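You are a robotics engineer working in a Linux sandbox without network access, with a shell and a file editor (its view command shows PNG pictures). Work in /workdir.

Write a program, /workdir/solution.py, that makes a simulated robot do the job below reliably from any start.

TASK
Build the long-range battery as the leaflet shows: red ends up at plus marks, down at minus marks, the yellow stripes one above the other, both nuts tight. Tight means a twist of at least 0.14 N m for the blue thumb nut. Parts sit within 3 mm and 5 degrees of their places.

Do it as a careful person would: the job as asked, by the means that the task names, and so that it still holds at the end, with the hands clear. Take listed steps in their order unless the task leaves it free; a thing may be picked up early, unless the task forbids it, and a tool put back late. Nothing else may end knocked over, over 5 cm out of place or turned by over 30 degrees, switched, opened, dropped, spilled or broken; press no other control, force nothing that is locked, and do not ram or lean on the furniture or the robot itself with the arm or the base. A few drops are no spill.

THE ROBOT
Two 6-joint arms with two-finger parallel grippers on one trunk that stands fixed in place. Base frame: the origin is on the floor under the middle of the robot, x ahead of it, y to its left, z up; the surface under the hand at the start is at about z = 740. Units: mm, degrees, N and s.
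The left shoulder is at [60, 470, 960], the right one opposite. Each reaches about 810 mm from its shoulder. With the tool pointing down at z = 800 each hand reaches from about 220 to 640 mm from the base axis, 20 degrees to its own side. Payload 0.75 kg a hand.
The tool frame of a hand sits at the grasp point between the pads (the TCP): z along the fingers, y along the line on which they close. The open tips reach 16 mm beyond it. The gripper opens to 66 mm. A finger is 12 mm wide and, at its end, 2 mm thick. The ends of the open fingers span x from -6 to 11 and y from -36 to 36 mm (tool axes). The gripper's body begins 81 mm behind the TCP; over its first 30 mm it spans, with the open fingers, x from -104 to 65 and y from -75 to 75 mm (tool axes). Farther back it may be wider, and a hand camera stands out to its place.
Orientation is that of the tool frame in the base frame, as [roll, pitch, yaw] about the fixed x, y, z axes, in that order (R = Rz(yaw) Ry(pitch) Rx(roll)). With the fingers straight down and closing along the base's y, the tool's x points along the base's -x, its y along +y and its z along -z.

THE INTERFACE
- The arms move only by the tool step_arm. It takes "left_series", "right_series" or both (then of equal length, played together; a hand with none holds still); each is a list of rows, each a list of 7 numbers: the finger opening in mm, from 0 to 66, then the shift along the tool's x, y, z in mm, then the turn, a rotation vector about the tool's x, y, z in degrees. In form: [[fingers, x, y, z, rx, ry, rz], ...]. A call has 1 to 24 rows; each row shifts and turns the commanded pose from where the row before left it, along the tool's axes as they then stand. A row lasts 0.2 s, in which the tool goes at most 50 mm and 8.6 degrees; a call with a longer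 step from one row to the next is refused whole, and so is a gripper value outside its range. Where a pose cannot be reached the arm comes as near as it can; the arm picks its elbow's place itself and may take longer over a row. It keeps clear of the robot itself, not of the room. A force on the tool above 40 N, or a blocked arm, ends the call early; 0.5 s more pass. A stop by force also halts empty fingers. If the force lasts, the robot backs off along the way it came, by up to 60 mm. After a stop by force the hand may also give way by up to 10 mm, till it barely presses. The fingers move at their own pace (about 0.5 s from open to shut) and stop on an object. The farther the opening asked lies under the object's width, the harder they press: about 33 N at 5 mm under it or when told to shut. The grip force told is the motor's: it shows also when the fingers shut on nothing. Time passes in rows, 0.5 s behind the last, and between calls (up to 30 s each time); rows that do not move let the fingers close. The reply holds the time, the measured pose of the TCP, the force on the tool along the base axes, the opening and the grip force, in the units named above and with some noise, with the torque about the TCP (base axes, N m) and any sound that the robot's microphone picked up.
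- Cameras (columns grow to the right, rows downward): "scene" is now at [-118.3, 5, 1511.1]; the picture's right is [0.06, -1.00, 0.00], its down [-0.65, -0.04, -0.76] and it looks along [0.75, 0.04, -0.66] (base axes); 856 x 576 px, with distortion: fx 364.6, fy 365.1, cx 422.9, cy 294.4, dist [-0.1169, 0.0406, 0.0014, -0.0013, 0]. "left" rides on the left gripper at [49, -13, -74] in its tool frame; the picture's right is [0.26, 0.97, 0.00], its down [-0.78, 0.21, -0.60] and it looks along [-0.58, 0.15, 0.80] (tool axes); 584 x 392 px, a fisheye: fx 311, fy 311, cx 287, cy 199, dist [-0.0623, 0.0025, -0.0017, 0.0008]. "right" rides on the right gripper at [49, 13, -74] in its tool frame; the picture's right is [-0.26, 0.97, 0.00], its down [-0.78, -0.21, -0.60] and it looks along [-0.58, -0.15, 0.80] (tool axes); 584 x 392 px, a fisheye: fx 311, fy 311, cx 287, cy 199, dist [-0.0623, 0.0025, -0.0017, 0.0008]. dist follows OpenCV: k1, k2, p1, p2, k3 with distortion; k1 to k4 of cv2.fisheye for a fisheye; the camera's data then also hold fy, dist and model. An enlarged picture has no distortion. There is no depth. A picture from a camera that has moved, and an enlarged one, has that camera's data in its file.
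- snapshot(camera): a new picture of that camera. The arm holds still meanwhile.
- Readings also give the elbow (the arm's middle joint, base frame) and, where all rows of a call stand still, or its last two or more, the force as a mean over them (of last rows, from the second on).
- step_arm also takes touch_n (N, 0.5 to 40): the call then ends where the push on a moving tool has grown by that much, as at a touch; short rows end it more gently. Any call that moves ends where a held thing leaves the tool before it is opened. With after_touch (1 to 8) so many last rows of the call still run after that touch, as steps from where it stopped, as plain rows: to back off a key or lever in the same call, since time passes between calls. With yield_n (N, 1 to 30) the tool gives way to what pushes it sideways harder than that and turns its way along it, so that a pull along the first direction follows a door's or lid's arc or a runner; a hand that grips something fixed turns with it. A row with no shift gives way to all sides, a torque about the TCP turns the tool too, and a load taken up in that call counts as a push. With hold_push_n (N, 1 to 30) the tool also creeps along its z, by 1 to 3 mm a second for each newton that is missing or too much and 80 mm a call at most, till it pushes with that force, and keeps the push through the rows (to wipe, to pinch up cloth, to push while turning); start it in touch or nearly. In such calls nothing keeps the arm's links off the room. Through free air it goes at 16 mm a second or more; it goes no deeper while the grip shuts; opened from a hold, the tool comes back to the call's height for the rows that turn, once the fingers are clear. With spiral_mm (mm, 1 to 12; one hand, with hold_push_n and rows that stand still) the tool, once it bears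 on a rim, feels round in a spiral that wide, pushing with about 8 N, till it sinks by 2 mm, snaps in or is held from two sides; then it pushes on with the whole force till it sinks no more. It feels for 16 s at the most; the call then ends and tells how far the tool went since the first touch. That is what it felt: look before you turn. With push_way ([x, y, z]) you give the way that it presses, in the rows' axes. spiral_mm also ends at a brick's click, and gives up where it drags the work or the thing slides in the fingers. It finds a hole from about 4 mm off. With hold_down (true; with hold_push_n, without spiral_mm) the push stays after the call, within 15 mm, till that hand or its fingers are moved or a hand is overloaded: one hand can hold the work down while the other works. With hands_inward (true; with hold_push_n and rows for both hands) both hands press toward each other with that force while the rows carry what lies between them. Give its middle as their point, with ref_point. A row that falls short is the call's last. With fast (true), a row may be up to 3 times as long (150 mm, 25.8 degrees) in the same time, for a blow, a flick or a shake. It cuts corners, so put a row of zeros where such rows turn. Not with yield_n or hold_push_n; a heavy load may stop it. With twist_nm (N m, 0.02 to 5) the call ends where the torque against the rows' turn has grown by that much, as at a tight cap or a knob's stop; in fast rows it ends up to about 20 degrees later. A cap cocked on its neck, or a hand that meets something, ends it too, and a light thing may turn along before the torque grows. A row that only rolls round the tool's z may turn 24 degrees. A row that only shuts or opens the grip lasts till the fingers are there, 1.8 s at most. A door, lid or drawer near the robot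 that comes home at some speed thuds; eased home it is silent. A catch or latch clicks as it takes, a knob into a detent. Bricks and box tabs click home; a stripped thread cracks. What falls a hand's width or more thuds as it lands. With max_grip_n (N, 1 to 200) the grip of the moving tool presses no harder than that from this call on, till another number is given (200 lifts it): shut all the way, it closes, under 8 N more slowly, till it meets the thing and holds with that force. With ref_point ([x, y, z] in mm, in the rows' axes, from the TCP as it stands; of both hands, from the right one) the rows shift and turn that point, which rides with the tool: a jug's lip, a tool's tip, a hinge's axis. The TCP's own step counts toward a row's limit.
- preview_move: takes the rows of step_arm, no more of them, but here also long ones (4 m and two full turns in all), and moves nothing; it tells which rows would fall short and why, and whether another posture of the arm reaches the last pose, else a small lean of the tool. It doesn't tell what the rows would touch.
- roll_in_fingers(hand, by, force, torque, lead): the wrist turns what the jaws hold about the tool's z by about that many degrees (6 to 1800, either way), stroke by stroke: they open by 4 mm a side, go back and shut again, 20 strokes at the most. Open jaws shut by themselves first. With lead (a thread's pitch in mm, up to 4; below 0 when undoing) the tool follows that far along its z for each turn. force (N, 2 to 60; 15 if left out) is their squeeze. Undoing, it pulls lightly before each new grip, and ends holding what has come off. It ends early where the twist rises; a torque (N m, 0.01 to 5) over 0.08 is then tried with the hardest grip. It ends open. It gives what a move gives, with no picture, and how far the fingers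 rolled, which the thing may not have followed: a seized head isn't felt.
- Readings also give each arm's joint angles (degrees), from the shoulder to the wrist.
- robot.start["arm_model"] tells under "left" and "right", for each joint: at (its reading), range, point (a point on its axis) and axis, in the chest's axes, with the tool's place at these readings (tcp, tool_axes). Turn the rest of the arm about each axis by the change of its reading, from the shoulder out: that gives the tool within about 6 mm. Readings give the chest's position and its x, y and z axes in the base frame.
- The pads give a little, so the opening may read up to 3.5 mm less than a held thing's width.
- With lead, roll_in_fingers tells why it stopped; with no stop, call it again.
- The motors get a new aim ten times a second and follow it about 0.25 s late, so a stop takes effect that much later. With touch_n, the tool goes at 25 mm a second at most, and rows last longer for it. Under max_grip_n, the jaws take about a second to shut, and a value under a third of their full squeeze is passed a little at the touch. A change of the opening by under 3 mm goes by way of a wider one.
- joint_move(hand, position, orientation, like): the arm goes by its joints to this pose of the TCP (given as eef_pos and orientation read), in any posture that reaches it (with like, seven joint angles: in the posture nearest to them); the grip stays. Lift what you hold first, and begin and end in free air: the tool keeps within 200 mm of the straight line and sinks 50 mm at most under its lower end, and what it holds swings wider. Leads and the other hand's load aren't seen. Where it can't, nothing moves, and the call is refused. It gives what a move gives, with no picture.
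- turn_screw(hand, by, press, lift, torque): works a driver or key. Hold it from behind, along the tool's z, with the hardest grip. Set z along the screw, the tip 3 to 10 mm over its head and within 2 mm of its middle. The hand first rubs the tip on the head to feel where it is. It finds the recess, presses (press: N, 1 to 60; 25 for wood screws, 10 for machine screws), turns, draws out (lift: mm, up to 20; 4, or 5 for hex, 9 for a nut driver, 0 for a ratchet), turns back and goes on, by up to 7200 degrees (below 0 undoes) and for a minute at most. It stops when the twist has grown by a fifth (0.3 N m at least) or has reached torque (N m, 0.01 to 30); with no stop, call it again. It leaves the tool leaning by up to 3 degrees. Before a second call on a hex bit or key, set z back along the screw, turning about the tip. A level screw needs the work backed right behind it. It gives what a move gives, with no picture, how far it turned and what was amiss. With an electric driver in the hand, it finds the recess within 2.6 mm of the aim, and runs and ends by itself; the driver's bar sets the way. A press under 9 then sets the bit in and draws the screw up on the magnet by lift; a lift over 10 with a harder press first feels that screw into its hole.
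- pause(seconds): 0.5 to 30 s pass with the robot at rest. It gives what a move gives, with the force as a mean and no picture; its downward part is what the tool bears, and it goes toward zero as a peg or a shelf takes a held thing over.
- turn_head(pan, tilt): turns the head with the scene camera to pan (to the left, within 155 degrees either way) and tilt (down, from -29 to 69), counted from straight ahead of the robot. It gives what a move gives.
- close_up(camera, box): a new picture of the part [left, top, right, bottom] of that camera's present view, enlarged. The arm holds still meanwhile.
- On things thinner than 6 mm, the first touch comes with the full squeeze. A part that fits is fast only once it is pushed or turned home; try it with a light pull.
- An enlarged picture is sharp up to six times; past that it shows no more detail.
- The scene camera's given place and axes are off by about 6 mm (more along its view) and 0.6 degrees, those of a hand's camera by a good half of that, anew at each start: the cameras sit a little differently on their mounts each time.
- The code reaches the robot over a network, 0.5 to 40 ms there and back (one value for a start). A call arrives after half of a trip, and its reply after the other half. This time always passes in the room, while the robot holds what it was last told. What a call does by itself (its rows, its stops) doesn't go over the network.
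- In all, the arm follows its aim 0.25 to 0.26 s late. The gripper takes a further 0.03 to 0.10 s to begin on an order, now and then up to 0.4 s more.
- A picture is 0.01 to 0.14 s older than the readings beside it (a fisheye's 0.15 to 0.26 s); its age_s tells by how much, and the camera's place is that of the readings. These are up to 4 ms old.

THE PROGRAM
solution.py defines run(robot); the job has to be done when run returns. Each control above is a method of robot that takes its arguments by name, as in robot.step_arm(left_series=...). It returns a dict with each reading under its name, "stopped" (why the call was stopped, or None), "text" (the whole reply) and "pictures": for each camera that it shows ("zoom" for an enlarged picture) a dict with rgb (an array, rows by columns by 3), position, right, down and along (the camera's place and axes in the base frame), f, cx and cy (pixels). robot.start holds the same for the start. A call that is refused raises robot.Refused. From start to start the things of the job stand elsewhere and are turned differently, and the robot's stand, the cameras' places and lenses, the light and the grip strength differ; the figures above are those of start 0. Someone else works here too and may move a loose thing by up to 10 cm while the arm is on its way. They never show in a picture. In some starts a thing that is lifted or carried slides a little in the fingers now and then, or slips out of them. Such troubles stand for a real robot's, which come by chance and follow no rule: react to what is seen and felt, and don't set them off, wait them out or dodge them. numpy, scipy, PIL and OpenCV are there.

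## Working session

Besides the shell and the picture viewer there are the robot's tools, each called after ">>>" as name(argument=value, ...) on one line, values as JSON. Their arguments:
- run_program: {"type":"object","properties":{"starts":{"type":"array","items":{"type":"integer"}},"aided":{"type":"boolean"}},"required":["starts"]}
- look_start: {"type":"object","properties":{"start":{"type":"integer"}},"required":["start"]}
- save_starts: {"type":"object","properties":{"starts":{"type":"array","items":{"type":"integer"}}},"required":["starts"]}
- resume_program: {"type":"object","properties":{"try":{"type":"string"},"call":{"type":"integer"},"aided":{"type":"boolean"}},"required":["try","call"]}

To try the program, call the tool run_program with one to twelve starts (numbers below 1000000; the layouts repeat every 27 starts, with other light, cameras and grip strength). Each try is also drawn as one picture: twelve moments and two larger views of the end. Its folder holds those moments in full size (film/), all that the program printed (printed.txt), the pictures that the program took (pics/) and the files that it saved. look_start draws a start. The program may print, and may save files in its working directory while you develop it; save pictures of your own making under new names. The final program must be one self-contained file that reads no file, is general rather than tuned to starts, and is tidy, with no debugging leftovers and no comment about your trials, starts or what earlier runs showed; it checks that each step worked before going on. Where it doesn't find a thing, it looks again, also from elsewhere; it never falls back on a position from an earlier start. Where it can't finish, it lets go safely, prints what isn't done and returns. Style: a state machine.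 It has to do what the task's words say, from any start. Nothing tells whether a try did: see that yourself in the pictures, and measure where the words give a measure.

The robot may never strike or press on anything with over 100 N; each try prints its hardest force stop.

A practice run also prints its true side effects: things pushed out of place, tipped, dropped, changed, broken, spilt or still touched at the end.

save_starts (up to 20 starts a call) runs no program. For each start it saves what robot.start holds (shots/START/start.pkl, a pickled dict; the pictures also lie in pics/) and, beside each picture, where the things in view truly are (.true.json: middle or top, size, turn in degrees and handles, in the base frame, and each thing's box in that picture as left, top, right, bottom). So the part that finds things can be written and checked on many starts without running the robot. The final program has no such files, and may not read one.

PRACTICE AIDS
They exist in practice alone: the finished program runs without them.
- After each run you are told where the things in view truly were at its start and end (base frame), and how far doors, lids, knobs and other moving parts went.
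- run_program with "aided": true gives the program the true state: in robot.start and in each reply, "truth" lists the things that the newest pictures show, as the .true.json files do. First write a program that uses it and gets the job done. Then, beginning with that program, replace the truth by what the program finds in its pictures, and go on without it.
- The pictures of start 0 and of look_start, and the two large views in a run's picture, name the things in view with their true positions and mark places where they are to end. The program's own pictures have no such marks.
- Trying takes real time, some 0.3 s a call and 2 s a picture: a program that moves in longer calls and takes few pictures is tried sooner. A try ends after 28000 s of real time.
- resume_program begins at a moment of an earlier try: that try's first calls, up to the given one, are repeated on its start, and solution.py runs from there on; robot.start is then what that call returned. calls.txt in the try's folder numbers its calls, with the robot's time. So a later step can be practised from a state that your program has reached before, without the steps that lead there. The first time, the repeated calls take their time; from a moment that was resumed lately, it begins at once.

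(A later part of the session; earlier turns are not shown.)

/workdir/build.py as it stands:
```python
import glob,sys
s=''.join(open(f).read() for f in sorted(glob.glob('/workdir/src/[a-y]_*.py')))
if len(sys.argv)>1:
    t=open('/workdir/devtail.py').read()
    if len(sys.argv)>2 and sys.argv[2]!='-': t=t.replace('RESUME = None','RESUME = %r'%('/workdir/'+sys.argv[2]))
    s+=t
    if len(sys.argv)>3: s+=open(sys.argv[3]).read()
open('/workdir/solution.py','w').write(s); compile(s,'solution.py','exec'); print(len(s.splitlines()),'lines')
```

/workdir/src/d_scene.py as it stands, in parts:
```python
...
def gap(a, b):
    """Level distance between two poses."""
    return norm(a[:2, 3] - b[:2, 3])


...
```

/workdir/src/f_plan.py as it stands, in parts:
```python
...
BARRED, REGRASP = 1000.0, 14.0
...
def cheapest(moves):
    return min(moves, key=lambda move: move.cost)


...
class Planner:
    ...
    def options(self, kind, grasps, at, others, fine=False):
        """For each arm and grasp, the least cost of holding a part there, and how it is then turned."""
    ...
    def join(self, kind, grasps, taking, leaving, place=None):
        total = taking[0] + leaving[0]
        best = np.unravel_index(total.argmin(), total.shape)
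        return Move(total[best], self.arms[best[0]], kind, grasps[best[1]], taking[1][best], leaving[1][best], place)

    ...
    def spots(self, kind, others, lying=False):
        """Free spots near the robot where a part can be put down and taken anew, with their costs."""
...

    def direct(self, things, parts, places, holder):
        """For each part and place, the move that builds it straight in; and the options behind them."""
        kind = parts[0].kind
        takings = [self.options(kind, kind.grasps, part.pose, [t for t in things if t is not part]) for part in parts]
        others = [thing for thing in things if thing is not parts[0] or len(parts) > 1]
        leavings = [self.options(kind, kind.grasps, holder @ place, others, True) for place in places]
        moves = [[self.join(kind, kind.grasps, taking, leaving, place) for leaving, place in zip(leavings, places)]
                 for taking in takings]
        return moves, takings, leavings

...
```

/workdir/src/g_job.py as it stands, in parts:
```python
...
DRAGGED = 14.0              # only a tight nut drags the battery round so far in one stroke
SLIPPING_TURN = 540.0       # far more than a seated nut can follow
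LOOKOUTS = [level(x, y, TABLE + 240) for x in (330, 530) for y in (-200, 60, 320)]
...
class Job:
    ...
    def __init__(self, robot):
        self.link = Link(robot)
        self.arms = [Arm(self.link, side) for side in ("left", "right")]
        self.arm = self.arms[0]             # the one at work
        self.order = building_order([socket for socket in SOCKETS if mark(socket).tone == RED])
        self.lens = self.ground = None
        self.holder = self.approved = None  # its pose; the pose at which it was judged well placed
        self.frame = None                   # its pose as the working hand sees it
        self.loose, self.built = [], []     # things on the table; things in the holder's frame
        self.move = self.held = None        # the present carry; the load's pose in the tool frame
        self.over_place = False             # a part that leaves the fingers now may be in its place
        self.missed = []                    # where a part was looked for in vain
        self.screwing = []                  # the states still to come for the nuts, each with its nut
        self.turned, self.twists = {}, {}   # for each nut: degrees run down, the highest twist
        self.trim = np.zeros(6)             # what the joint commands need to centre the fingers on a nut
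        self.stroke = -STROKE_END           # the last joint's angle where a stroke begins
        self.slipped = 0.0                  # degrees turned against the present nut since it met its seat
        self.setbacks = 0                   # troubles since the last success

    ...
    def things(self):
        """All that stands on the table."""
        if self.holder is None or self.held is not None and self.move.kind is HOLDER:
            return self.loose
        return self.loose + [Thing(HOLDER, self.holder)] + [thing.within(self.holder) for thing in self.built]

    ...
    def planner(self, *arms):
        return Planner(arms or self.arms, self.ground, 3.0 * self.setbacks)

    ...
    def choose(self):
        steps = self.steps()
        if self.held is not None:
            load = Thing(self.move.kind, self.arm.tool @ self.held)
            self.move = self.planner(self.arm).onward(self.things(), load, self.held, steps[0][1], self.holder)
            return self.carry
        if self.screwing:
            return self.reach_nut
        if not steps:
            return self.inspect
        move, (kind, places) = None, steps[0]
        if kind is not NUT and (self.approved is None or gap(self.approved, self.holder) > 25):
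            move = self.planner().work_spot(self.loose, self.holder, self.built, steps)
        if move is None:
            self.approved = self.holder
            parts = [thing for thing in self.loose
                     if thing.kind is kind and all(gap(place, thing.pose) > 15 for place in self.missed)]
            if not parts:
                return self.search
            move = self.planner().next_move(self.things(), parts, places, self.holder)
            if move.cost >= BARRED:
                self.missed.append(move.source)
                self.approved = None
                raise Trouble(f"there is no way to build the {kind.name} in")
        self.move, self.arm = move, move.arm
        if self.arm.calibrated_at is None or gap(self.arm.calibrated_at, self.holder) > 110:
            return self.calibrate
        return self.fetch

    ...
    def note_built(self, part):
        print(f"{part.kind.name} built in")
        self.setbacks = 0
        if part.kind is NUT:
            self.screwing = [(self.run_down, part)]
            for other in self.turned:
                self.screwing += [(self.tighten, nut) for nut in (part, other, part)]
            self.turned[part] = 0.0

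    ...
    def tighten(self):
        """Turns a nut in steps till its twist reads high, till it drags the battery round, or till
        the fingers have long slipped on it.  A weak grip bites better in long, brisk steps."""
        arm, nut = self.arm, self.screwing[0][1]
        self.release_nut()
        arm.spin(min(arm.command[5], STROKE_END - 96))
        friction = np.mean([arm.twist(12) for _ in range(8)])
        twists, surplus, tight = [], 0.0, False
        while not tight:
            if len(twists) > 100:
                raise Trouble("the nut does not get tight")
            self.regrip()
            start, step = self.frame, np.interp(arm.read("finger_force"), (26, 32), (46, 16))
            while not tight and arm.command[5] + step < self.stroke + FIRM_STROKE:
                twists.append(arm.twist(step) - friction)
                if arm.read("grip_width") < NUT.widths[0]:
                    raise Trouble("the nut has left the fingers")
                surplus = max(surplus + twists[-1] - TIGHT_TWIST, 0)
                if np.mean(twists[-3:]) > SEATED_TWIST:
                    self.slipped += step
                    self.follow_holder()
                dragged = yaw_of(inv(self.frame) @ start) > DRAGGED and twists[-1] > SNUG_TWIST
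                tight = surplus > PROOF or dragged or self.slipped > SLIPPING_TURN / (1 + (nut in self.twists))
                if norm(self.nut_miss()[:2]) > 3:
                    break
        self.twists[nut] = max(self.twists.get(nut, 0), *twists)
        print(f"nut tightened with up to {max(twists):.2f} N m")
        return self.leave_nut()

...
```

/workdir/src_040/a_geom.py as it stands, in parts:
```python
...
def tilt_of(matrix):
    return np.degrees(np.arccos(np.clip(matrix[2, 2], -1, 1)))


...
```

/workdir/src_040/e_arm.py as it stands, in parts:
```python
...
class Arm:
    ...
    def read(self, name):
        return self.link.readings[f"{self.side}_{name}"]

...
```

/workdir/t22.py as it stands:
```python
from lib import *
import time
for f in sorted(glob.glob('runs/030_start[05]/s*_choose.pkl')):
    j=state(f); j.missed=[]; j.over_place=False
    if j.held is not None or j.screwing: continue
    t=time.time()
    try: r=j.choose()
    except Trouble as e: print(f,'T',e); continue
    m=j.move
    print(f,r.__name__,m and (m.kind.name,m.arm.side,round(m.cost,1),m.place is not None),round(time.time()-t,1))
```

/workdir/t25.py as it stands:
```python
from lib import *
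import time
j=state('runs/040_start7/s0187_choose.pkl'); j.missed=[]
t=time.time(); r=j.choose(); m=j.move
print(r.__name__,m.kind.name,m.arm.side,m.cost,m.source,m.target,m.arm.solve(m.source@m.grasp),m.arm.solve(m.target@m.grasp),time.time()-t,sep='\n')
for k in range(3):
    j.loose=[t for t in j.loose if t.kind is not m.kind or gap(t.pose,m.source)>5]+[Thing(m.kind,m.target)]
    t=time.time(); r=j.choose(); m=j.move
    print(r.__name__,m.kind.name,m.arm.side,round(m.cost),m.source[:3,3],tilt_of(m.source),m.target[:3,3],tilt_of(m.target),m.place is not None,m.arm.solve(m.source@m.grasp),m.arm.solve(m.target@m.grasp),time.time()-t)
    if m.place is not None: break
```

```bash
cd /workdir; cat > nuts.sh <<'EOF'
f=runs/$1/dev.txt
grep -n "STATE tighten" $f | head -1 | cut -d: -f1 | (read n; tail -n +$n $f | grep -v "see \|  grip\|STATE [csi]\|'name'\| spin " | awk '/twist/{printf "%s ", $4; next}/ miss /{printf "[%s] ", $NF; next}/ held /{printf "(%s) ", $NF; next}{print ""; print}' | grep -v '^$' | cut -c1-${2:-400})
EOF
bash nuts.sh 043_start4; grep " miss \| held " runs/043_start4/dev.txt | cut -c1-70 | head -40
```

```text
#1 t953 STATE tighten left
0.0 0.06 0.06 0.06 0.08 0.06 0.03 0.05 [-122.3] [-122.2] [-122.2] 0.06 0.1 
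#28 t976 END j6 87 err 1.37 Mz 0.1 g 17.5 20.8 H [329.0, 15.0] -123.0 lid t 0 rel [81.0, 82.0] [827.0, 827.0]
[-122.7] [-122.8] 0.1 0.22 (-124.7) 
#44 t990 END j6 87 err 1.32 Mz 0.13 g 17.5 20.7 H [331.0, 14.0] -125.0 lid t 0 rel [4.0, 82.0] [827.0, 827.0]
[-124.7] 0.16 (-125.8) 0.18 (-126.3) 
#57 t1002 END j6 89 err 1.08 Mz 0.19 g 17.5 21.2 H [332.0, 15.0] -126.0 lid t 0 rel [-7.0, 81.0] [827.0, 827.0]
[-126.0] 0.15 (-127.1) 0.17 (-127.8) 
#70 t1014 END j6 91 err 1.24 Mz 0.12 g 17.8 20.9 H [334.0, 14.0] -128.0 lid t 0 rel [-9.0, 81.0] [827.0, 827.0]
[-127.6] 0.13 (-130.6) 0.19 (-132.5) 
#83 t1026 END j6 93 err 1.19 Mz 0.14 g 17.8 20.8 H [334.0, 16.0] -133.0 lid t 0 rel [-13.0, 81.0] [827.0, 827.0]
[-132.5] 0.19 (-134.9) 0.21 (-136.4) 
#96 t1038 END j6 97 err 1.46 Mz 0.16 g 17.8 20.9 H [336.0, 17.0] -137.0 lid t 0 rel [-17.0, 81.0] [827.0, 827.0]
[-136.3] 0.19 (-138.5) 0.21 (-139.3) 
#109 t1050 END j6 101 err 1.46 Mz 0.18 g 17.8 21.1 H [337.0, 17.0] -140.0 lid t 0 rel [-19.0, 81.0] [827.0, 827.0]
[-139.2] 0.23 (-140.5) 
#118 t1059 PRINT nut tightened with up to 0.18 N m
#119 t1059 LEAVE j6 59 err 1.26 Mz 0.14 g 17.8 21.0 H [338.0, 18.0] -141.0 lid t 0 rel [-20.0, 81.0] [827.0, 827.0]
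#121 t1063 STATE reach_nut left
#130 t1082 STATE tighten right
0.01 0.03 0.06 0.04 0.06 0.08 0.03 0.05 [-140.6] 0.12 (-141.4) 0.22 (-141.9) 
#151 t1099 END j6 20 err 0.08 Mz 0.14 g 17.8 21.3 H [336.0, 17.0] -142.0 lid t 0 rel [-20.0, -5.0] [827.0, 827.0]
[-142.2] 0.14 (-142.5) 0.17 (-142.2) 
#164 t1111 END j6 20 err 0.22 Mz 0.12 g 17.5 20.8 H [336.0, 17.0] -143.0 lid t 0 rel [-19.0, -26.0] [827.0, 827.0]
[-142.5] [-142.6] 0.12 (-142.7) 0.12 (-144.4) 
#182 t1127 END j6 20 err 0.28 Mz 0.06 g 17.8 20.6 H [335.0, 17.0] -145.0 lid t 0 rel [-20.0, -32.0] [827.0, 827.0]
[-144.6] 0.18 (-144.7) 0.21 (-144.9) 
#195 t1139 END j6 22 err 0.13 Mz 0.12 g 17.8 21.3 H [335.0, 17.0] -145.0 lid t 0 rel [-20.0, -41.0] [827.0, 827.0]
[-145.1] 0.19 (-145.7) 0.18 (-145.9) 
#208 t1151 END j6 24 err 0.41 Mz 0.14 g 17.8 21.1 H [334.0, 16.0] -146.0 lid t 0 rel [-20.0, -45.0] [827.0, 827.0]
[-146.2] 0.21 (-146.5) 0.21 (-146.5) 
#220 t1163 PRINT nut tightened with up to 0.17 N m
#221 t1163 LEAVE j6 24 err 0.45 Mz 0.1 g 17.8 21.1 H [335.0, 17.0] -147.0 lid t 0 rel [-20.0, -47.0] [827.0, 827.0]
#223 t1167 STATE reach_nut right
#231 t1182 STATE tighten left
0.07 0.01 0.04 0.01 0.08 0.1 0.06 0.09 [-146.3] 0.2 (-149.4) 0.19 (-151.9) 
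#252 t1199 END j6 114 err 0.25 Mz 0.12 g 17.8 20.8 H [337.0, 19.0] -152.0 lid t 0 rel [-20.0, -47.0] [827.0, 827.0]
[-151.7] 0.19 (-153.1) 0.21 (-154.0) 
#265 t1210 END j6 117 err 0.56 Mz 0.12 g 17.8 21.3 H [338.0, 18.0] -154.0 lid t 0 rel [-21.0, -47.0] [827.0, 827.0]
[-153.9] [-154.1] 0.23 (-157.2) 0.21 (-158.6) 
#282 t1227 PRINT nut tightened with up to 0.17 N m
#283 t1227 LEAVE j6 119 err 0.70 Mz 0.19 g 17.8 20.7 H [341.0, 19.0] -159.0 lid t 0 rel [-21.0, -47.0] [827.0, 827.0]
#14 t963    miss [-0.5 -0.4  4.8] st -4.0 trim [0.13, -0.2, 0.1] holde
#19 t968    miss [ 1.2 -0.8  3.2] st -4.0 trim [0.1, 0.24, -0.13] hold
#24 t972    miss [ 1.  -0.3  1.7] st -4.0 trim [0.05, 0.43, -0.08] hol
#33 t981    miss [-1.   2.4  1.3] st -4.0 trim [0.05, 0.43, -0.08] hol
#38 t985    miss [1.4 0.6 0.9] st -4.0 trim [0.2, 0.61, -0.26] holder 
#43 t990    held [ 1.3 -0.3  0.4] st -4.0 trim [0.2, 0.61, -0.26] hold
#49 t996    miss [-0.2 -1.3  0.5] st -2.0 trim [0.2, 0.61, -0.26] hold
#53 t1000    held [ 1.1  0.1 -0.1] st -2.0 trim [0.2, 0.61, -0.26] hol
#56 t1002    held [ 0.4 -0.2  0.3] st -2.0 trim [0.2, 0.61, -0.26] hol
#62 t1008    miss [0.  0.5 1. ] st 0.0 trim [0.2, 0.61, -0.26] holder 
#66 t1012    held [1.6 0.1 0.3] st 0.0 trim [0.2, 0.61, -0.26] holder 
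#69 t1014    held [ 0.9 -0.3  0.7] st 0.0 trim [0.2, 0.61, -0.26] hold
#75 t1020    miss [-0.1 -0.7  0.7] st 2.0 trim [0.2, 0.61, -0.26] hold
#79 t1024    held [ 2.3 -0.   0.3] st 2.0 trim [0.2, 0.61, -0.26] hold
#82 t1026    held [ 1.  -0.3  0.4] st 2.0 trim [0.2, 0.61, -0.26] hold
#88 t1032    miss [-0.4  0.3  1. ] st 6.0 trim [0.2, 0.61, -0.26] hold
#92 t1036    held [ 1.9 -0.2  0.7] st 6.0 trim [0.2, 0.61, -0.26] hold
#95 t1038    held [ 1.3 -0.3  0.8] st 6.0 trim [0.2, 0.61, -0.26] hold
#101 t1044    miss [-0.3 -0.6  1.6] st 10.0 trim [0.2, 0.61, -0.26] ho
#105 t1048    held [1.9 0.  0.9] st 10.0 trim [0.2, 0.61, -0.26] holde
#108 t1050    held [ 0.1 -0.4  1.4] st 10.0 trim [0.2, 0.61, -0.26] ho
#114 t1055    miss [-0.1  0.   1.3] st 14.0 trim [0.2, 0.61, -0.26] ho
#118 t1059    held [ 1.9 -0.1  1. ] st 14.0 trim [0.2, 0.61, -0.26] ho
#143 t1092    miss [-0.4 -1.3 -1.7] st -72.0 trim [0.0, 0.0, 0.0] hold
#147 t1096    held [-0.  -0.3 -1.5] st -72.0 trim [0.0, 0.0, 0.0] hold
#150 t1099    held [-0.3 -0.5 -1.5] st -72.0 trim [0.0, 0.0, 0.0] hold
#156 t1104    miss [-1.4  0.3 -3.4] st -72.0 trim [0.0, 0.0, 0.0] hold
#160 t1108    held [-2.2 -0.2 -3.3] st -72.0 trim [0.0, 0.0, 0.0] hold
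#163 t1111    held [-2.6 -0.4 -3.1] st -72.0 trim [0.0, 0.0, 0.0] hold
#169 t1116    miss [-2.1 -0.4 -2.5] st -72.0 trim [0.0, 0.0, 0.0] hold
#174 t1121    miss [-1.2 -0.1 -1.6] st -72.0 trim [0.13, -0.14, -0.04]
#178 t1125    held [ 0.1 -0.2 -1.5] st -72.0 trim [0.13, -0.14, -0.04]
#181 t1127    held [-1.9 -0.4 -1.4] st -72.0 trim [0.13, -0.14, -0.04]
#187 t1132    miss [-0.6  0.4 -0.6] st -70.0 trim [0.13, -0.14, -0.04]
#191 t1137    held [ 0.3 -0.2 -0.6] st -70.0 trim [0.13, -0.14, -0.04]
#194 t1139    held [-1.2 -0.4 -0.5] st -70.0 trim [0.13, -0.14, -0.04]
#200 t1144    miss [-1.3  0.7  0.1] st -68.0 trim [0.13, -0.14, -0.04]
#204 t1148    held [ 0.5 -0.2  0.1] st -68.0 trim [0.13, -0.14, -0.04]
#207 t1151    held [-0.9 -0.4  0.2] st -68.0 trim [0.13, -0.14, -0.04]
#213 t1156    miss [-1.2  1.2  0.8] st -68.0 trim [0.13, -0.14, -0.04]
```

```bash
cd /workdir; python3 - <<'EOF'
def sub(f,a,b,n=1):
    s=open(f).read(); assert s.count(a)==n,(f,a,s.count(a)); open(f,'w').write(s.replace(a,b))
P='src/f_plan.py'; G='src/g_job.py'
sub(P,'''    def direct(self, things''','''    def clearing(self, things, loose, place):
        """Moves that take the nearest neighbour away from a part that is hemmed in."""
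        near = [thing for thing in loose if thing.kind.round and 15 < gap(thing.pose, place) < 130]
        if not near:
            return []
        part = min(near, key=lambda thing: gap(thing.pose, place))
        kind, others = part.kind, [thing for thing in things if thing is not part]
        taking, legs = self.options(kind, kind.grasps, part.pose, others), []
        for spot, cost in self.spots(kind, others):
            legs.append(self.join(kind, kind.grasps, taking, self.options(kind, kind.grasps, spot, others)))
            legs[-1].cost += cost + BARRED * (gap(spot, place) < 170)
        return legs

    def direct(self, things''')
sub(G,'''            if move.cost >= BARRED:
                self.missed''','''            if move.cost >= BARRED and tilt_of(move.source) > 45:
                move = cheapest([move] + self.planner().clearing(self.things(), self.loose, move.source))
            if move.cost >= BARRED:
                self.missed''')
sub(G,"for nut in (part, other, part)]","for nut in (part, other)]")
sub(G,'''        self.turned, self.twists = {}, {}   # for each nut: degrees run down, the highest twist
''','''        self.turned = {}                    # for each nut: degrees run down
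''')
sub(G," / (1 + (nut in self.twists))","")
sub(G,'''        self.twists[nut] = max(self.twists.get(nut, 0), *twists)
''','')
sub(G,"SLIPPING_TURN = 540.0 ","SLIPPING_TURN = 730.0 ")
EOF
sed -i 's/for k in range(3)/for k in range(5)/' t25.py; python3 t25.py
```

```text
fetch
red-down cell
right
112.59601690178864
[[  0.85  -0.52  -0.   463.06]
 [  0.52   0.85  -0.   -64.07]
 [  0.    -0.     1.   745.  ]
 [  0.     0.     0.     1.  ]]
[[   0.87   -0.5     0.    500.  ]
 [   0.5     0.87    0.   -300.  ]
 [   0.      0.      1.    740.  ]
 [   0.      0.      0.      1.  ]]
[46.46 60.98 47.85 -4.05 64.55 16.04]
[21.58 42.48 84.18 -0.18 46.55 -9.13]
1.5713376998901367
fetch red-up cell left 56 [540.31 -29.15 750.5 ] 90.00210106682502 [550.   65.  750.5] 90.0 False [-52.55  76.33  35.06  31.18  45.53 -54.54] [-27.43  72.17  43.52 -40.37  55.95  85.  ] 1.114192247390747
fetch red-up cell left 30 [550.   65.  750.5] 90.0 [300. 300. 740.] 8.537736462515939e-07 False [-24.17  68.51  50.78 -38.5   55.22 -91.6 ] [-16.2   51.96  88.05 -25.74  94.89 161.32] 0.34218573570251465
fetch red-up cell left 3 [300. 300. 740.] 8.537736462515939e-07 [351.1  -53.86 745.03] 0.08944000974946485 True [-24.05  20.96 123.02 -25.31  38.77 102.35] [-57.5   62.37  46.06  -9.33  61.6   37.21] 0.016319751739501953
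```

```bash
cd /workdir; python3 t22.py | awk '{print $2,$3,$4,$5}' | sort | uniq -c | sort -rn | head -5; python3 build.py dev -
```

```text
      5 fetch ('red-up cell', 'left',
      4 fetch ('red-down cell', 'left',
      2 fetch ('red-down cell', 'right',
      2 fetch ('nut', 'right', np.float64(0.8),
      2 fetch ('nut', 'left', np.float64(0.8),
1866 lines
```

>>> run_program(starts=[0,2,5,6,7,8,11,12,13,14,15,16])

```text
start 0: the program ran to its end; ended at 1043 s after 739 calls; force stops 0; side effects: none; picture: runs/044_start0/film.png
truly, at the start (base frame, mm): cell holder middle [559.0, 0.0, 784.0], turned -148.0 degrees; teal cell middle [456.0, 40.0, 775.0], turned -110.0 degrees; teal cell middle [320.0, -43.0, 780.0], turned -125.0 degrees; teal cell middle [594.0, 200.0, 775.0], turned 113.0 degrees; teal cell middle [369.0, 26.0, 780.0], turned -125.0 degrees; teal cell middle [576.0, 271.0, 775.0], turned -139.0 degrees; teal cell middle [400.0, 206.0, 780.0], turned -61.0 degrees; contact lid middle [563.0, 441.0, 751.0], turned 102.0 degrees; blue thumb nut middle [459.0, -111.0, 747.0], turned 9.0 degrees; blue thumb nut middle [404.0, -144.0, 747.0], turned 75.0 degrees; cell rack middle [379.0, 243.0, 750.0], turned -61.0 degrees; cell rack middle [344.0, -9.0, 750.0], turned -125.0 degrees
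truly, at the end (base frame, mm): cell holder middle [299.0, 146.0, 784.0], turned 52.0 degrees; teal cell middle [267.0, 140.0, 779.0], turned -144.0 degrees; teal cell middle [302.0, 113.0, 779.0], turned 176.0 degrees; teal cell middle [317.0, 132.0, 779.0], turned 66.0 degrees; teal cell middle [332.0, 152.0, 779.0], turned 157.0 degrees; teal cell middle [297.0, 179.0, 779.0], turned 164.0 degrees; teal cell middle [282.0, 159.0, 779.0], turned -158.0 degrees; contact lid middle [299.0, 146.0, 825.0], turned 53.0 degrees; blue thumb nut middle [262.0, 113.0, 827.0], turned 177.0 degrees; blue thumb nut middle [322.0, 191.0, 827.0], turned 147.0 degrees; flight stack plate middle [403.0, -698.0, 751.0], turned -87.0 degrees; cell rack middle [379.0, 244.0, 750.0], turned -61.0 degrees; blue motor arm middle [405.0, -781.0, 760.0], turned 4.0 degrees; red motor arm middle [400.0, -853.0, 760.0], turned 2.0 degrees
red-up cell built in
red-up cell built in
red-up cell built in
red-down cell built in
red-down cell built in
red-down cell built in
lid built in
nut built in
nut run down by 2049 degrees
nut built in
nut run down by 2049 degrees
nut tightened with up to 0.22 N m
nut tightened with up to 0.27 N m
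the battery is built

start 2: the program ran to its end; ended at 2183 s after 1965 calls; force stops 1, the hardest at 40 N; side effects: none; picture: runs/044_start2/film.png
truly, at the start (base frame, mm): cell holder middle [557.0, 11.0, 784.0], turned 21.0 degrees; teal cell middle [457.0, -303.0, 775.0], turned 72.0 degrees; teal cell middle [524.0, -216.0, 780.0], turned -59.0 degrees; teal cell middle [709.0, 270.0, 775.0], turned -4.0 degrees; teal cell middle [481.0, -144.0, 780.0], turned -59.0 degrees; teal cell middle [398.0, 24.0, 775.0], turned -122.0 degrees; teal cell middle [471.0, 140.0, 780.0], turned -90.0 degrees; contact lid middle [423.0, 441.0, 751.0], turned -90.0 degrees; blue thumb nut middle [530.0, -80.0, 747.0], turned 113.0 degrees; blue thumb nut middle [602.0, -305.0, 747.0], turned -91.0 degrees; cell rack middle [471.0, 182.0, 750.0], turned -90.0 degrees; cell rack middle [503.0, -180.0, 750.0], turned -59.0 degrees
truly, at the end (base frame, mm): cell holder middle [338.0, -48.0, 784.0], turned -149.0 degrees; teal cell middle [328.0, -80.0, 779.0], turned 41.0 degrees; teal cell middle [349.0, -16.0, 779.0], turned -64.0 degrees; teal cell middle [327.0, -29.0, 779.0], turned -39.0 degrees; teal cell middle [306.0, -41.0, 779.0], turned -72.0 degrees; teal cell middle [371.0, -54.0, 779.0], turned 155.0 degrees; teal cell middle [349.0, -67.0, 779.0], turned 129.0 degrees; contact lid middle [338.0, -48.0, 825.0], turned -149.0 degrees; blue thumb nut middle [385.0, -30.0, 827.0], turned -89.0 degrees; blue thumb nut middle [301.0, -80.0, 827.0], turned 133.0 degrees; flight stack plate middle [453.0, -748.0, 751.0], turned -87.0 degrees; cell rack middle [470.0, 184.0, 750.0], turned -91.0 degrees; blue motor arm middle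 [455.0, -831.0, 760.0], turned 4.0 degrees; cell rack middle [501.0, -181.0, 750.0], turned -59.0 degrees
red-up cell built in
red-up cell built in
red-up cell built in
carry: stopped in row 2 (right hand): the held thing left the tool; the commanded pose is now the measured one
red-down cell built in
red-down cell built in
red-down cell built in
lid built in
nut built in
nut run down by 2049 degrees
nut built in
run_down: the holder is not where it was
nut run down by 1554 degrees
tighten: the fingers do not settle round the nut
tighten: the fingers do not settle round the nut
tighten: stopped in row 1 (left hand): the force on the tool passed its limit at 40 N (the readings are from after the stop); the commanded pose is now the measured one
tighten: the fingers do not settle round the nut
tighten: the fingers do not settle round the nut
tighten: the fingers do not settle round the nut
nut tightened with up to 0.28 N m
nut tightened with up to 0.24 N m
the battery is built

start 5: the program ran to its end; ended at 994 s after 703 calls; force stops 0; side effects: none; picture: runs/044_start5/film.png
truly, at the start (base frame, mm): cell holder middle [396.0, 113.0, 784.0], turned 9.0 degrees; teal cell middle [502.0, 45.0, 775.0], turned 144.0 degrees; teal cell middle [435.0, -93.0, 780.0], turned -90.0 degrees; teal cell middle [369.0, 440.0, 775.0], turned 26.0 degrees; teal cell middle [435.0, -9.0, 780.0], turned -90.0 degrees; teal cell middle [587.0, -51.0, 775.0], turned 170.0 degrees; teal cell middle [616.0, 123.0, 780.0], turned -87.0 degrees; contact lid middle [544.0, 457.0, 751.0], turned -78.0 degrees; blue thumb nut middle [402.0, -199.0, 747.0], turned 153.0 degrees; blue thumb nut middle [514.0, -199.0, 747.0], turned 101.0 degrees; cell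 rack middle [435.0, -51.0, 750.0], turned -90.0 degrees
truly, at the end (base frame, mm): cell holder middle [288.0, -43.0, 784.0], turned -150.0 degrees; teal cell middle [277.0, -75.0, 779.0], turned 40.0 degrees; teal cell middle [299.0, -62.0, 779.0], turned -105.0 degrees; teal cell middle [320.0, -50.0, 779.0], turned -85.0 degrees; teal cell middle [298.0, -11.0, 779.0], turned -117.0 degrees; teal cell middle [277.0, -24.0, 779.0], turned 19.0 degrees; teal cell middle [255.0, -36.0, 779.0], turned 152.0 degrees; contact lid middle [288.0, -43.0, 825.0], turned -151.0 degrees; blue thumb nut middle [250.0, -75.0, 827.0], turned 176.0 degrees; blue thumb nut middle [335.0, -27.0, 827.0], turned -135.0 degrees; flight stack plate middle [403.0, -698.0, 751.0], turned -87.0 degrees; blue motor arm middle [405.0, -781.0, 760.0], turned 4.0 degrees; red motor arm middle [400.0, -853.0, 760.0], turned 2.0 degrees
red-up cell built in
red-up cell built in
red-up cell built in
red-down cell built in
carry: stopped in row 2 (right hand): the held thing left the tool; the commanded pose is now the measured one
red-down cell built in
red-down cell built in
lid built in
nut built in
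nut run down by 2049 degrees
nut built in
nut run down by 2049 degrees
nut tightened with up to 0.20 N m
nut tightened with up to 0.20 N m
the battery is built

start 6: the program ran to its end; ended at 1210 s after 929 calls; force stops 0; side effects: none; picture: runs/044_start6/film.png
truly, at the start (base frame, mm): cell holder middle [520.0, 78.0, 784.0], turned 178.0 degrees; teal cell middle [359.0, 95.0, 775.0], turned 127.0 degrees; teal cell middle [439.0, -115.0, 780.0], turned -54.0 degrees; teal cell middle [445.0, 155.0, 775.0], turned -176.0 degrees; teal cell middle [389.0, -47.0, 780.0], turned -54.0 degrees; teal cell middle [435.0, 361.0, 775.0], turned 20.0 degrees; teal cell middle [517.0, 217.0, 780.0], turned -92.0 degrees; contact lid middle [517.0, 482.0, 751.0], turned -5.0 degrees; blue thumb nut middle [528.0, -185.0, 747.0], turned 155.0 degrees; blue thumb nut middle [479.0, -307.0, 747.0], turned 35.0 degrees; cell rack middle [414.0, -81.0, 750.0], turned -54.0 degrees; cell rack middle [518.0, 259.0, 750.0], turned -92.0 degrees; leaflet middle [751.0, 70.0, 873.0], turned -103.0 degrees
truly, at the end (base frame, mm): cell holder middle [271.0, -53.0, 784.0], turned 47.0 degrees; teal cell middle [287.0, -68.0, 779.0], turned 68.0 degrees; teal cell middle [304.0, -50.0, 779.0], turned -43.0 degrees; teal cell middle [272.0, -20.0, 779.0], turned 81.0 degrees; teal cell middle [270.0, -86.0, 779.0], turned -58.0 degrees; teal cell middle [238.0, -56.0, 779.0], turned -83.0 degrees; teal cell middle [255.0, -38.0, 779.0], turned 168.0 degrees; contact lid middle [270.0, -53.0, 825.0], turned 47.0 degrees; blue thumb nut middle [298.0, -11.0, 827.0], turned -90.0 degrees; blue thumb nut middle [231.0, -83.0, 827.0], turned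 -119.0 degrees; flight stack plate middle [403.0, -698.0, 751.0], turned -87.0 degrees; blue motor arm middle [405.0, -781.0, 760.0], turned 4.0 degrees; cell rack middle [516.0, 260.0, 750.0], turned -93.0 degrees; red motor arm middle [400.0, -853.0, 760.0], turned 2.0 degrees
red-up cell built in
red-up cell built in
red-up cell built in
red-down cell built in
red-down cell built in
red-down cell built in
lid built in
nut built in
nut run down by 2050 degrees
nut built in
nut run down by 2049 degrees
nut tightened with up to 0.27 N m
nut tightened with up to 0.23 N m
the battery is built

start 7: the program ran to its end; ended at 1486 s after 939 calls; force stops 0; side effects: none; picture: runs/044_start7/film.png
truly, at the start (base frame, mm): cell holder middle [292.0, 150.0, 784.0], turned -104.0 degrees; teal cell middle [396.0, 73.0, 775.0], turned -20.0 degrees; teal cell middle [484.0, -142.0, 780.0], turned -74.0 degrees; teal cell middle [466.0, 266.0, 775.0], turned 78.0 degrees; teal cell middle [461.0, -61.0, 780.0], turned -74.0 degrees; teal cell middle [562.0, -31.0, 775.0], turned 22.0 degrees; teal cell middle [389.0, 181.0, 780.0], turned -99.0 degrees; contact lid middle [516.0, 389.0, 751.0], turned 13.0 degrees; blue thumb nut middle [587.0, -301.0, 747.0], turned -60.0 degrees; blue thumb nut middle [401.0, -278.0, 747.0], turned 20.0 degrees; cell rack middle [395.0, 222.0, 750.0], turned -99.0 degrees; cell rack middle [473.0, -102.0, 750.0], turned -74.0 degrees
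truly, at the end (base frame, mm): cell holder middle [328.0, -46.0, 784.0], turned 74.0 degrees; teal cell middle [300.0, -64.0, 779.0], turned -35.0 degrees; teal cell middle [343.0, -76.0, 779.0], turned -30.0 degrees; teal cell middle [313.0, -16.0, 779.0], turned -27.0 degrees; teal cell middle [356.0, -28.0, 779.0], turned -46.0 degrees; teal cell middle [306.0, -40.0, 779.0], turned -165.0 degrees; contact lid middle [324.0, -62.0, 833.0], turned 80.0 degrees; blue thumb nut middle [587.0, -301.0, 747.0], turned -60.0 degrees; blue thumb nut middle [401.0, -278.0, 747.0], turned 20.0 degrees; flight stack plate middle [403.0, -698.0, 751.0], turned -87.0 degrees; cell rack middle [395.0, 222.0, 750.0], turned -99.0 degrees; blue motor arm middle [405.0, -781.0, 760.0], turned 4.0 degrees; red motor arm middle [400.0, -853.0, 760.0], turned 2.0 degrees
red-up cell built in
red-up cell built in
red-up cell built in
red-down cell built in
red-down cell built in
red-down cell built in
insert: stopped in row 3 (left hand): the held thing left the tool; the commanded pose is now the measured one
review: the lid is not in its place
search: no lid is to be seen
search: no lid is to be seen
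search: no lid is to be seen
search: no lid is to be seen
search: no lid is to be seen
search: no lid is to be seen
search: no lid is to be seen
search: no lid is to be seen
search: no lid is to be seen
search: no lid is to be seen
not done: building a lid in, building a nut in, building a nut in, tightening the nuts

start 8: the program ran to its end; ended at 1251 s after 922 calls; force stops 0; side effects: none; picture: runs/044_start8/film.png
truly, at the start (base frame, mm): cell holder middle [616.0, 139.0, 784.0], turned 130.0 degrees; teal cell middle [539.0, -209.0, 775.0], turned -26.0 degrees; teal cell middle [424.0, -90.0, 780.0], turned -72.0 degrees; teal cell middle [556.0, 4.0, 775.0], turned 98.0 degrees; teal cell middle [397.0, -11.0, 780.0], turned -72.0 degrees; teal cell middle [270.0, 340.0, 775.0], turned 42.0 degrees; teal cell middle [447.0, 138.0, 780.0], turned -106.0 degrees; contact lid middle [331.0, 495.0, 751.0], turned 175.0 degrees; blue thumb nut middle [676.0, -189.0, 747.0], turned -64.0 degrees; blue thumb nut middle [451.0, -336.0, 747.0], turned 22.0 degrees; cell rack middle [458.0, 178.0, 750.0], turned -106.0 degrees; cell rack middle [411.0, -51.0, 750.0], turned -72.0 degrees
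truly, at the end (base frame, mm): cell holder middle [292.0, -37.0, 784.0], turned 45.0 degrees; teal cell middle [259.0, -39.0, 779.0], turned 4.0 degrees; teal cell middle [448.0, -141.0, 775.0], turned 104.0 degrees; teal cell middle [276.0, -22.0, 779.0], turned -91.0 degrees; teal cell middle [294.0, -4.0, 779.0], turned -74.0 degrees; teal cell middle [289.0, -70.0, 779.0], turned -78.0 degrees; contact lid middle [291.0, -37.0, 825.0], turned 45.0 degrees; blue thumb nut middle [320.0, 3.0, 827.0], turned 98.0 degrees; blue thumb nut middle [250.0, -66.0, 827.0], turned -126.0 degrees; flight stack plate middle [403.0, -698.0, 751.0], turned -87.0 degrees; blue motor arm middle [405.0, -781.0, 760.0], turned 4.0 degrees; cell rack middle [458.0, 179.0, 750.0], turned -107.0 degrees; red motor arm middle [400.0, -853.0, 760.0], turned 2.0 degrees
red-up cell built in
red-up cell built in
red-up cell built in
carry: stopped in row 2 (right hand): the held thing left the tool; the commanded pose is now the measured one
carry: stopped in row 2 (right hand): the held thing left the tool; the commanded pose is now the measured one
red-down cell built in
red-down cell built in
red-down cell built in
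carry: stopped in row 4 (left hand): the held thing left the tool; the commanded pose is now the measured one
lid built in
nut built in
nut run down by 2049 degrees
nut built in
nut run down by 2049 degrees
nut tightened with up to 0.14 N m
nut tightened with up to 0.22 N m
the battery is built

start 11: the program ran to its end; ended at 1085 s after 803 calls; force stops 0; side effects: none; picture: runs/044_start11/film.png
truly, at the start (base frame, mm): cell holder middle [367.0, -177.0, 784.0], turned 64.0 degrees; teal cell middle [381.0, -293.0, 775.0], turned 87.0 degrees; teal cell middle [516.0, -40.0, 780.0], turned -82.0 degrees; teal cell middle [537.0, 252.0, 775.0], turned -132.0 degrees; teal cell middle [504.0, 44.0, 780.0], turned -82.0 degrees; teal cell middle [462.0, 173.0, 775.0], turned -30.0 degrees; teal cell middle [343.0, 93.0, 780.0], turned -100.0 degrees; contact lid middle [572.0, 426.0, 751.0], turned -148.0 degrees; blue thumb nut middle [488.0, -231.0, 747.0], turned -23.0 degrees; blue thumb nut middle [560.0, -278.0, 747.0], turned -14.0 degrees; cell rack middle [350.0, 134.0, 750.0], turned -100.0 degrees; cell rack middle [510.0, 2.0, 750.0], turned -82.0 degrees; leaflet middle [771.0, 92.0, 873.0], turned -89.0 degrees
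truly, at the end (base frame, mm): cell holder middle [334.0, -67.0, 784.0], turned 113.0 degrees; teal cell middle [323.0, -98.0, 779.0], turned 20.0 degrees; teal cell middle [314.0, -75.0, 779.0], turned 170.0 degrees; teal cell middle [354.0, -58.0, 779.0], turned 131.0 degrees; teal cell middle [364.0, -81.0, 779.0], turned -112.0 degrees; teal cell middle [304.0, -52.0, 779.0], turned -98.0 degrees; teal cell middle [345.0, -35.0, 779.0], turned -105.0 degrees; contact lid middle [333.0, -67.0, 825.0], turned 113.0 degrees; blue thumb nut middle [344.0, -115.0, 827.0], turned 131.0 degrees; blue thumb nut middle [307.0, -25.0, 827.0], turned 70.0 degrees; flight stack plate middle [403.0, -698.0, 751.0], turned -87.0 degrees; blue motor arm middle [405.0, -781.0, 760.0], turned 4.0 degrees; cell rack middle [350.0, 135.0, 750.0], turned -100.0 degrees; red motor arm middle [400.0, -853.0, 760.0], turned 2.0 degrees
red-up cell built in
red-up cell built in
red-up cell built in
red-down cell built in
red-down cell built in
red-down cell built in
lid built in
nut built in
nut run down by 2049 degrees
nut built in
nut run down by 2049 degrees
nut tightened with up to 0.21 N m
nut tightened with up to 0.17 N m
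the battery is built

start 12: the program ran to its end; ended at 1030 s after 756 calls; force stops 0; side effects: none; picture: runs/044_start12/film.png
truly, at the start (base frame, mm): cell holder middle [513.0, 6.0, 784.0], turned 49.0 degrees; teal cell middle [590.0, -201.0, 775.0], turned -80.0 degrees; teal cell middle [356.0, -138.0, 780.0], turned -97.0 degrees; teal cell middle [557.0, 121.0, 775.0], turned 147.0 degrees; teal cell middle [366.0, -55.0, 780.0], turned -97.0 degrees; teal cell middle [392.0, 34.0, 775.0], turned -168.0 degrees; teal cell middle [437.0, 164.0, 780.0], turned -62.0 degrees; contact lid middle [546.0, 375.0, 751.0], turned 92.0 degrees; blue thumb nut middle [478.0, -190.0, 747.0], turned -157.0 degrees; blue thumb nut middle [588.0, -344.0, 747.0], turned -122.0 degrees; cell rack middle [418.0, 201.0, 750.0], turned -62.0 degrees; cell rack middle [361.0, -96.0, 750.0], turned -97.0 degrees; leaflet middle [768.0, 145.0, 873.0], turned -80.0 degrees
truly, at the end (base frame, mm): cell holder middle [273.0, 5.0, 784.0], turned 64.0 degrees; teal cell middle [264.0, 37.0, 779.0], turned -60.0 degrees; teal cell middle [303.0, 18.0, 779.0], turned -78.0 degrees; teal cell middle [242.0, -8.0, 779.0], turned 91.0 degrees; teal cell middle [282.0, -27.0, 779.0], turned -86.0 degrees; teal cell middle [293.0, -5.0, 779.0], turned 166.0 degrees; teal cell middle [253.0, 15.0, 779.0], turned -130.0 degrees; contact lid middle [272.0, 5.0, 825.0], turned 64.0 degrees; blue thumb nut middle [243.0, -35.0, 827.0], turned -17.0 degrees; blue thumb nut middle [286.0, 53.0, 827.0], turned -159.0 degrees; flight stack plate middle [403.0, -748.0, 751.0], turned -87.0 degrees; cell rack middle [416.0, 202.0, 750.0], turned -62.0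 degrees; blue motor arm middle [405.0, -831.0, 760.0], turned 4.0 degrees
red-up cell built in
red-up cell built in
red-up cell built in
red-down cell built in
red-down cell built in
red-down cell built in
lid built in
nut built in
nut run down by 2049 degrees
nut built in
nut run down by 2049 degrees
nut tightened with up to 0.23 N m
nut tightened with up to 0.23 N m
the battery is built

start 13: the program ran to its end; ended at 1230 s after 939 calls; force stops 0; side effects: none; picture: runs/044_start13/film.png
truly, at the start (base frame, mm): cell holder middle [447.0, -15.0, 784.0], turned 101.0 degrees; teal cell middle [645.0, 81.0, 775.0], turned 59.0 degrees; teal cell middle [581.0, -200.0, 780.0], turned -70.0 degrees; teal cell middle [399.0, 246.0, 775.0], turned -161.0 degrees; teal cell middle [552.0, -122.0, 780.0], turned -70.0 degrees; teal cell middle [622.0, 157.0, 775.0], turned -5.0 degrees; teal cell middle [461.0, 152.0, 780.0], turned -100.0 degrees; contact lid middle [638.0, 370.0, 751.0], turned -64.0 degrees; blue thumb nut middle [458.0, -226.0, 747.0], turned 120.0 degrees; blue thumb nut middle [363.0, -283.0, 747.0], turned -102.0 degrees; cell rack middle [468.0, 193.0, 750.0], turned -100.0 degrees; cell rack middle [566.0, -161.0, 750.0], turned -70.0 degrees
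truly, at the end (base frame, mm): cell holder middle [322.0, -16.0, 784.0], turned 144.0 degrees; teal cell middle [289.0, -19.0, 779.0], turned 22.0 degrees; teal cell middle [310.0, -33.0, 779.0], turned -138.0 degrees; teal cell middle [335.0, 2.0, 779.0], turned 139.0 degrees; teal cell middle [330.0, -48.0, 779.0], turned -26.0 degrees; teal cell middle [315.0, 17.0, 779.0], turned -95.0 degrees; contact lid middle [323.0, -16.0, 825.0], turned 145.0 degrees; blue thumb nut middle [277.0, 6.0, 827.0], turned 4.0 degrees; blue thumb nut middle [357.0, -51.0, 827.0], turned -83.0 degrees; flight stack plate middle [453.0, -748.0, 751.0], turned -87.0 degrees; cell rack middle [468.0, 194.0, 750.0], turned -101.0 degrees
red-up cell built in
red-up cell built in
fetch: the fingers did not get round the red-up cell
red-up cell built in
red-down cell built in
red-down cell built in
red-down cell built in
lid built in
nut built in
nut run down by 2049 degrees
nut built in
nut run down by 2049 degrees
nut tightened with up to 0.28 N m
nut tightened with up to 0.15 N m
the battery is built

start 14: the program ran to its end; ended at 1162 s after 915 calls; force stops 0; side effects: none; picture: runs/044_start14/film.png
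truly, at the start (base frame, mm): cell holder middle [434.0, -22.0, 784.0], turned -148.0 degrees; teal cell middle [438.0, 103.0, 775.0], turned -83.0 degrees; teal cell middle [489.0, -221.0, 780.0], turned -76.0 degrees; teal cell middle [371.0, 185.0, 775.0], turned 94.0 degrees; teal cell middle [469.0, -139.0, 780.0], turned -76.0 degrees; teal cell middle [496.0, 109.0, 775.0], turned 40.0 degrees; teal cell middle [410.0, 190.0, 780.0], turned -75.0 degrees; contact lid middle [325.0, 401.0, 751.0], turned -62.0 degrees; blue thumb nut middle [266.0, -101.0, 747.0], turned 21.0 degrees; blue thumb nut middle [384.0, -225.0, 747.0], turned -43.0 degrees; cell rack middle [399.0, 230.0, 750.0], turned -75.0 degrees; cell rack middle [479.0, -180.0, 750.0], turned -76.0 degrees; leaflet middle [678.0, -18.0, 873.0], turned -77.0 degrees
truly, at the end (base frame, mm): cell holder middle [322.0, 8.0, 784.0], turned 82.0 degrees; teal cell middle [343.0, 5.0, 779.0], turned -119.0 degrees; teal cell middle [300.0, 11.0, 779.0], turned -22.0 degrees; teal cell middle [303.0, 35.0, 779.0], turned -19.0 degrees; teal cell middle [340.0, -20.0, 779.0], turned -53.0 degrees; teal cell middle [296.0, -14.0, 779.0], turned -73.0 degrees; teal cell middle [347.0, 29.0, 779.0], turned -141.0 degrees; contact lid middle [321.0, 8.0, 825.0], turned 82.0 degrees; blue thumb nut middle [306.0, -39.0, 827.0], turned 128.0 degrees; blue thumb nut middle [320.0, 58.0, 827.0], turned -1.0 degrees; flight stack plate middle [403.0, -748.0, 751.0], turned -87.0 degrees; cell rack middle [398.0, 231.0, 750.0], turned -75.0 degrees; blue motor arm middle [405.0, -831.0, 760.0], turned 4.0 degrees; cell rack middle [477.0, -181.0, 750.0], turned -77.0 degrees
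red-up cell built in
red-up cell built in
red-up cell built in
red-down cell built in
red-down cell built in
red-down cell built in
lid built in
nut built in
nut run down by 2049 degrees
nut built in
nut run down by 2049 degrees
nut tightened with up to 0.21 N m
nut tightened with up to 0.16 N m
the battery is built

start 15: the program ran to its end; ended at 1091 s after 815 calls; force stops 0; side effects: none; picture: runs/044_start15/film.png
truly, at the start (base frame, mm): cell holder middle [599.0, 7.0, 784.0], turned 42.0 degrees; teal cell middle [515.0, 155.0, 775.0], turned -14.0 degrees; teal cell middle [393.0, -160.0, 780.0], turned -92.0 degrees; teal cell middle [610.0, 172.0, 775.0], turned -156.0 degrees; teal cell middle [396.0, -76.0, 780.0], turned -92.0 degrees; teal cell middle [487.0, 89.0, 775.0], turned 7.0 degrees; teal cell middle [366.0, 183.0, 780.0], turned -92.0 degrees; contact lid middle [583.0, 408.0, 751.0], turned 5.0 degrees; blue thumb nut middle [582.0, -151.0, 747.0], turned -87.0 degrees; blue thumb nut middle [506.0, -170.0, 747.0], turned 155.0 degrees; cell rack middle [394.0, -118.0, 750.0], turned -92.0 degrees; cell rack middle [368.0, 225.0, 750.0], turned -92.0 degrees
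truly, at the end (base frame, mm): cell holder middle [309.0, 67.0, 784.0], turned -120.0 degrees; teal cell middle [341.0, 78.0, 779.0], turned -60.0 degrees; teal cell middle [278.0, 57.0, 779.0], turned -75.0 degrees; teal cell middle [316.0, 34.0, 779.0], turned 132.0 degrees; teal cell middle [328.0, 56.0, 779.0], turned -76.0 degrees; teal cell middle [290.0, 78.0, 779.0], turned -38.0 degrees; teal cell middle [303.0, 100.0, 779.0], turned -172.0 degrees; contact lid middle [309.0, 67.0, 825.0], turned -120.0 degrees; blue thumb nut middle [342.0, 105.0, 827.0], turned -26.0 degrees; blue thumb nut middle [293.0, 20.0, 827.0], turned 18.0 degrees; flight stack plate middle [403.0, -698.0, 751.0], turned -87.0 degrees; cell rack middle [367.0, 226.0, 750.0], turned -93.0 degrees; blue motor arm middle [405.0, -781.0, 760.0], turned 4.0 degrees; red motor arm middle [400.0, -853.0, 760.0], turned 2.0 degrees
red-up cell built in
red-up cell built in
red-up cell built in
red-down cell built in
red-down cell built in
red-down cell built in
lid built in
nut built in
nut run down by 2049 degrees
nut built in
nut run down by 2049 degrees
nut tightened with up to 0.22 N m
nut tightened with up to 0.27 N m
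the battery is built

start 16: the program ran to its end; ended at 949 s after 670 calls; force stops 0; side effects: none; picture: runs/044_start16/film.png
truly, at the start (base frame, mm): cell holder middle [575.0, -76.0, 784.0], turned 134.0 degrees; teal cell middle [412.0, -119.0, 775.0], turned 17.0 degrees; teal cell middle [418.0, -37.0, 780.0], turned -84.0 degrees; teal cell middle [651.0, 339.0, 775.0], turned 12.0 degrees; teal cell middle [409.0, 47.0, 780.0], turned -84.0 degrees; teal cell middle [596.0, 151.0, 775.0], turned 144.0 degrees; teal cell middle [464.0, 142.0, 780.0], turned -123.0 degrees; contact lid middle [408.0, 500.0, 751.0], turned -55.0 degrees; blue thumb nut middle [476.0, -187.0, 747.0], turned -117.0 degrees; blue thumb nut middle [575.0, -205.0, 747.0], turned 6.0 degrees; cell rack middle [487.0, 178.0, 750.0], turned -123.0 degrees; cell rack middle [413.0, 5.0, 750.0], turned -84.0 degrees
truly, at the end (base frame, mm): cell holder middle [274.0, -43.0, 784.0], turned 36.0 degrees; teal cell middle [281.0, -11.0, 779.0], turned -23.0 degrees; teal cell middle [261.0, -26.0, 779.0], turned -100.0 degrees; teal cell middle [286.0, -61.0, 779.0], turned -87.0 degrees; teal cell middle [307.0, -46.0, 779.0], turned -175.0 degrees; teal cell middle [240.0, -40.0, 779.0], turned 59.0 degrees; teal cell middle [266.0, -76.0, 779.0], turned 126.0 degrees; contact lid middle [273.0, -43.0, 825.0], turned 36.0 degrees; blue thumb nut middle [229.0, -65.0, 827.0], turned 58.0 degrees; blue thumb nut middle [308.0, -7.0, 827.0], turned 36.0 degrees; flight stack plate middle [453.0, -648.0, 751.0], turned -87.0 degrees; blue motor arm middle [455.0, -731.0, 760.0], turned 4.0 degrees; red motor arm middle [450.0, -803.0, 760.0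], turned 2.0 degrees; cell rack middle [486.0, 178.0, 750.0], turned -123.0 degrees
red-up cell built in
red-up cell built in
red-up cell built in
red-down cell built in
red-down cell built in
red-down cell built in
lid built in
nut built in
nut run down by 2049 degrees
nut built in
nut run down by 2049 degrees
nut tightened with up to 0.22 N m
nut tightened with up to 0.18 N m
the battery is built
```

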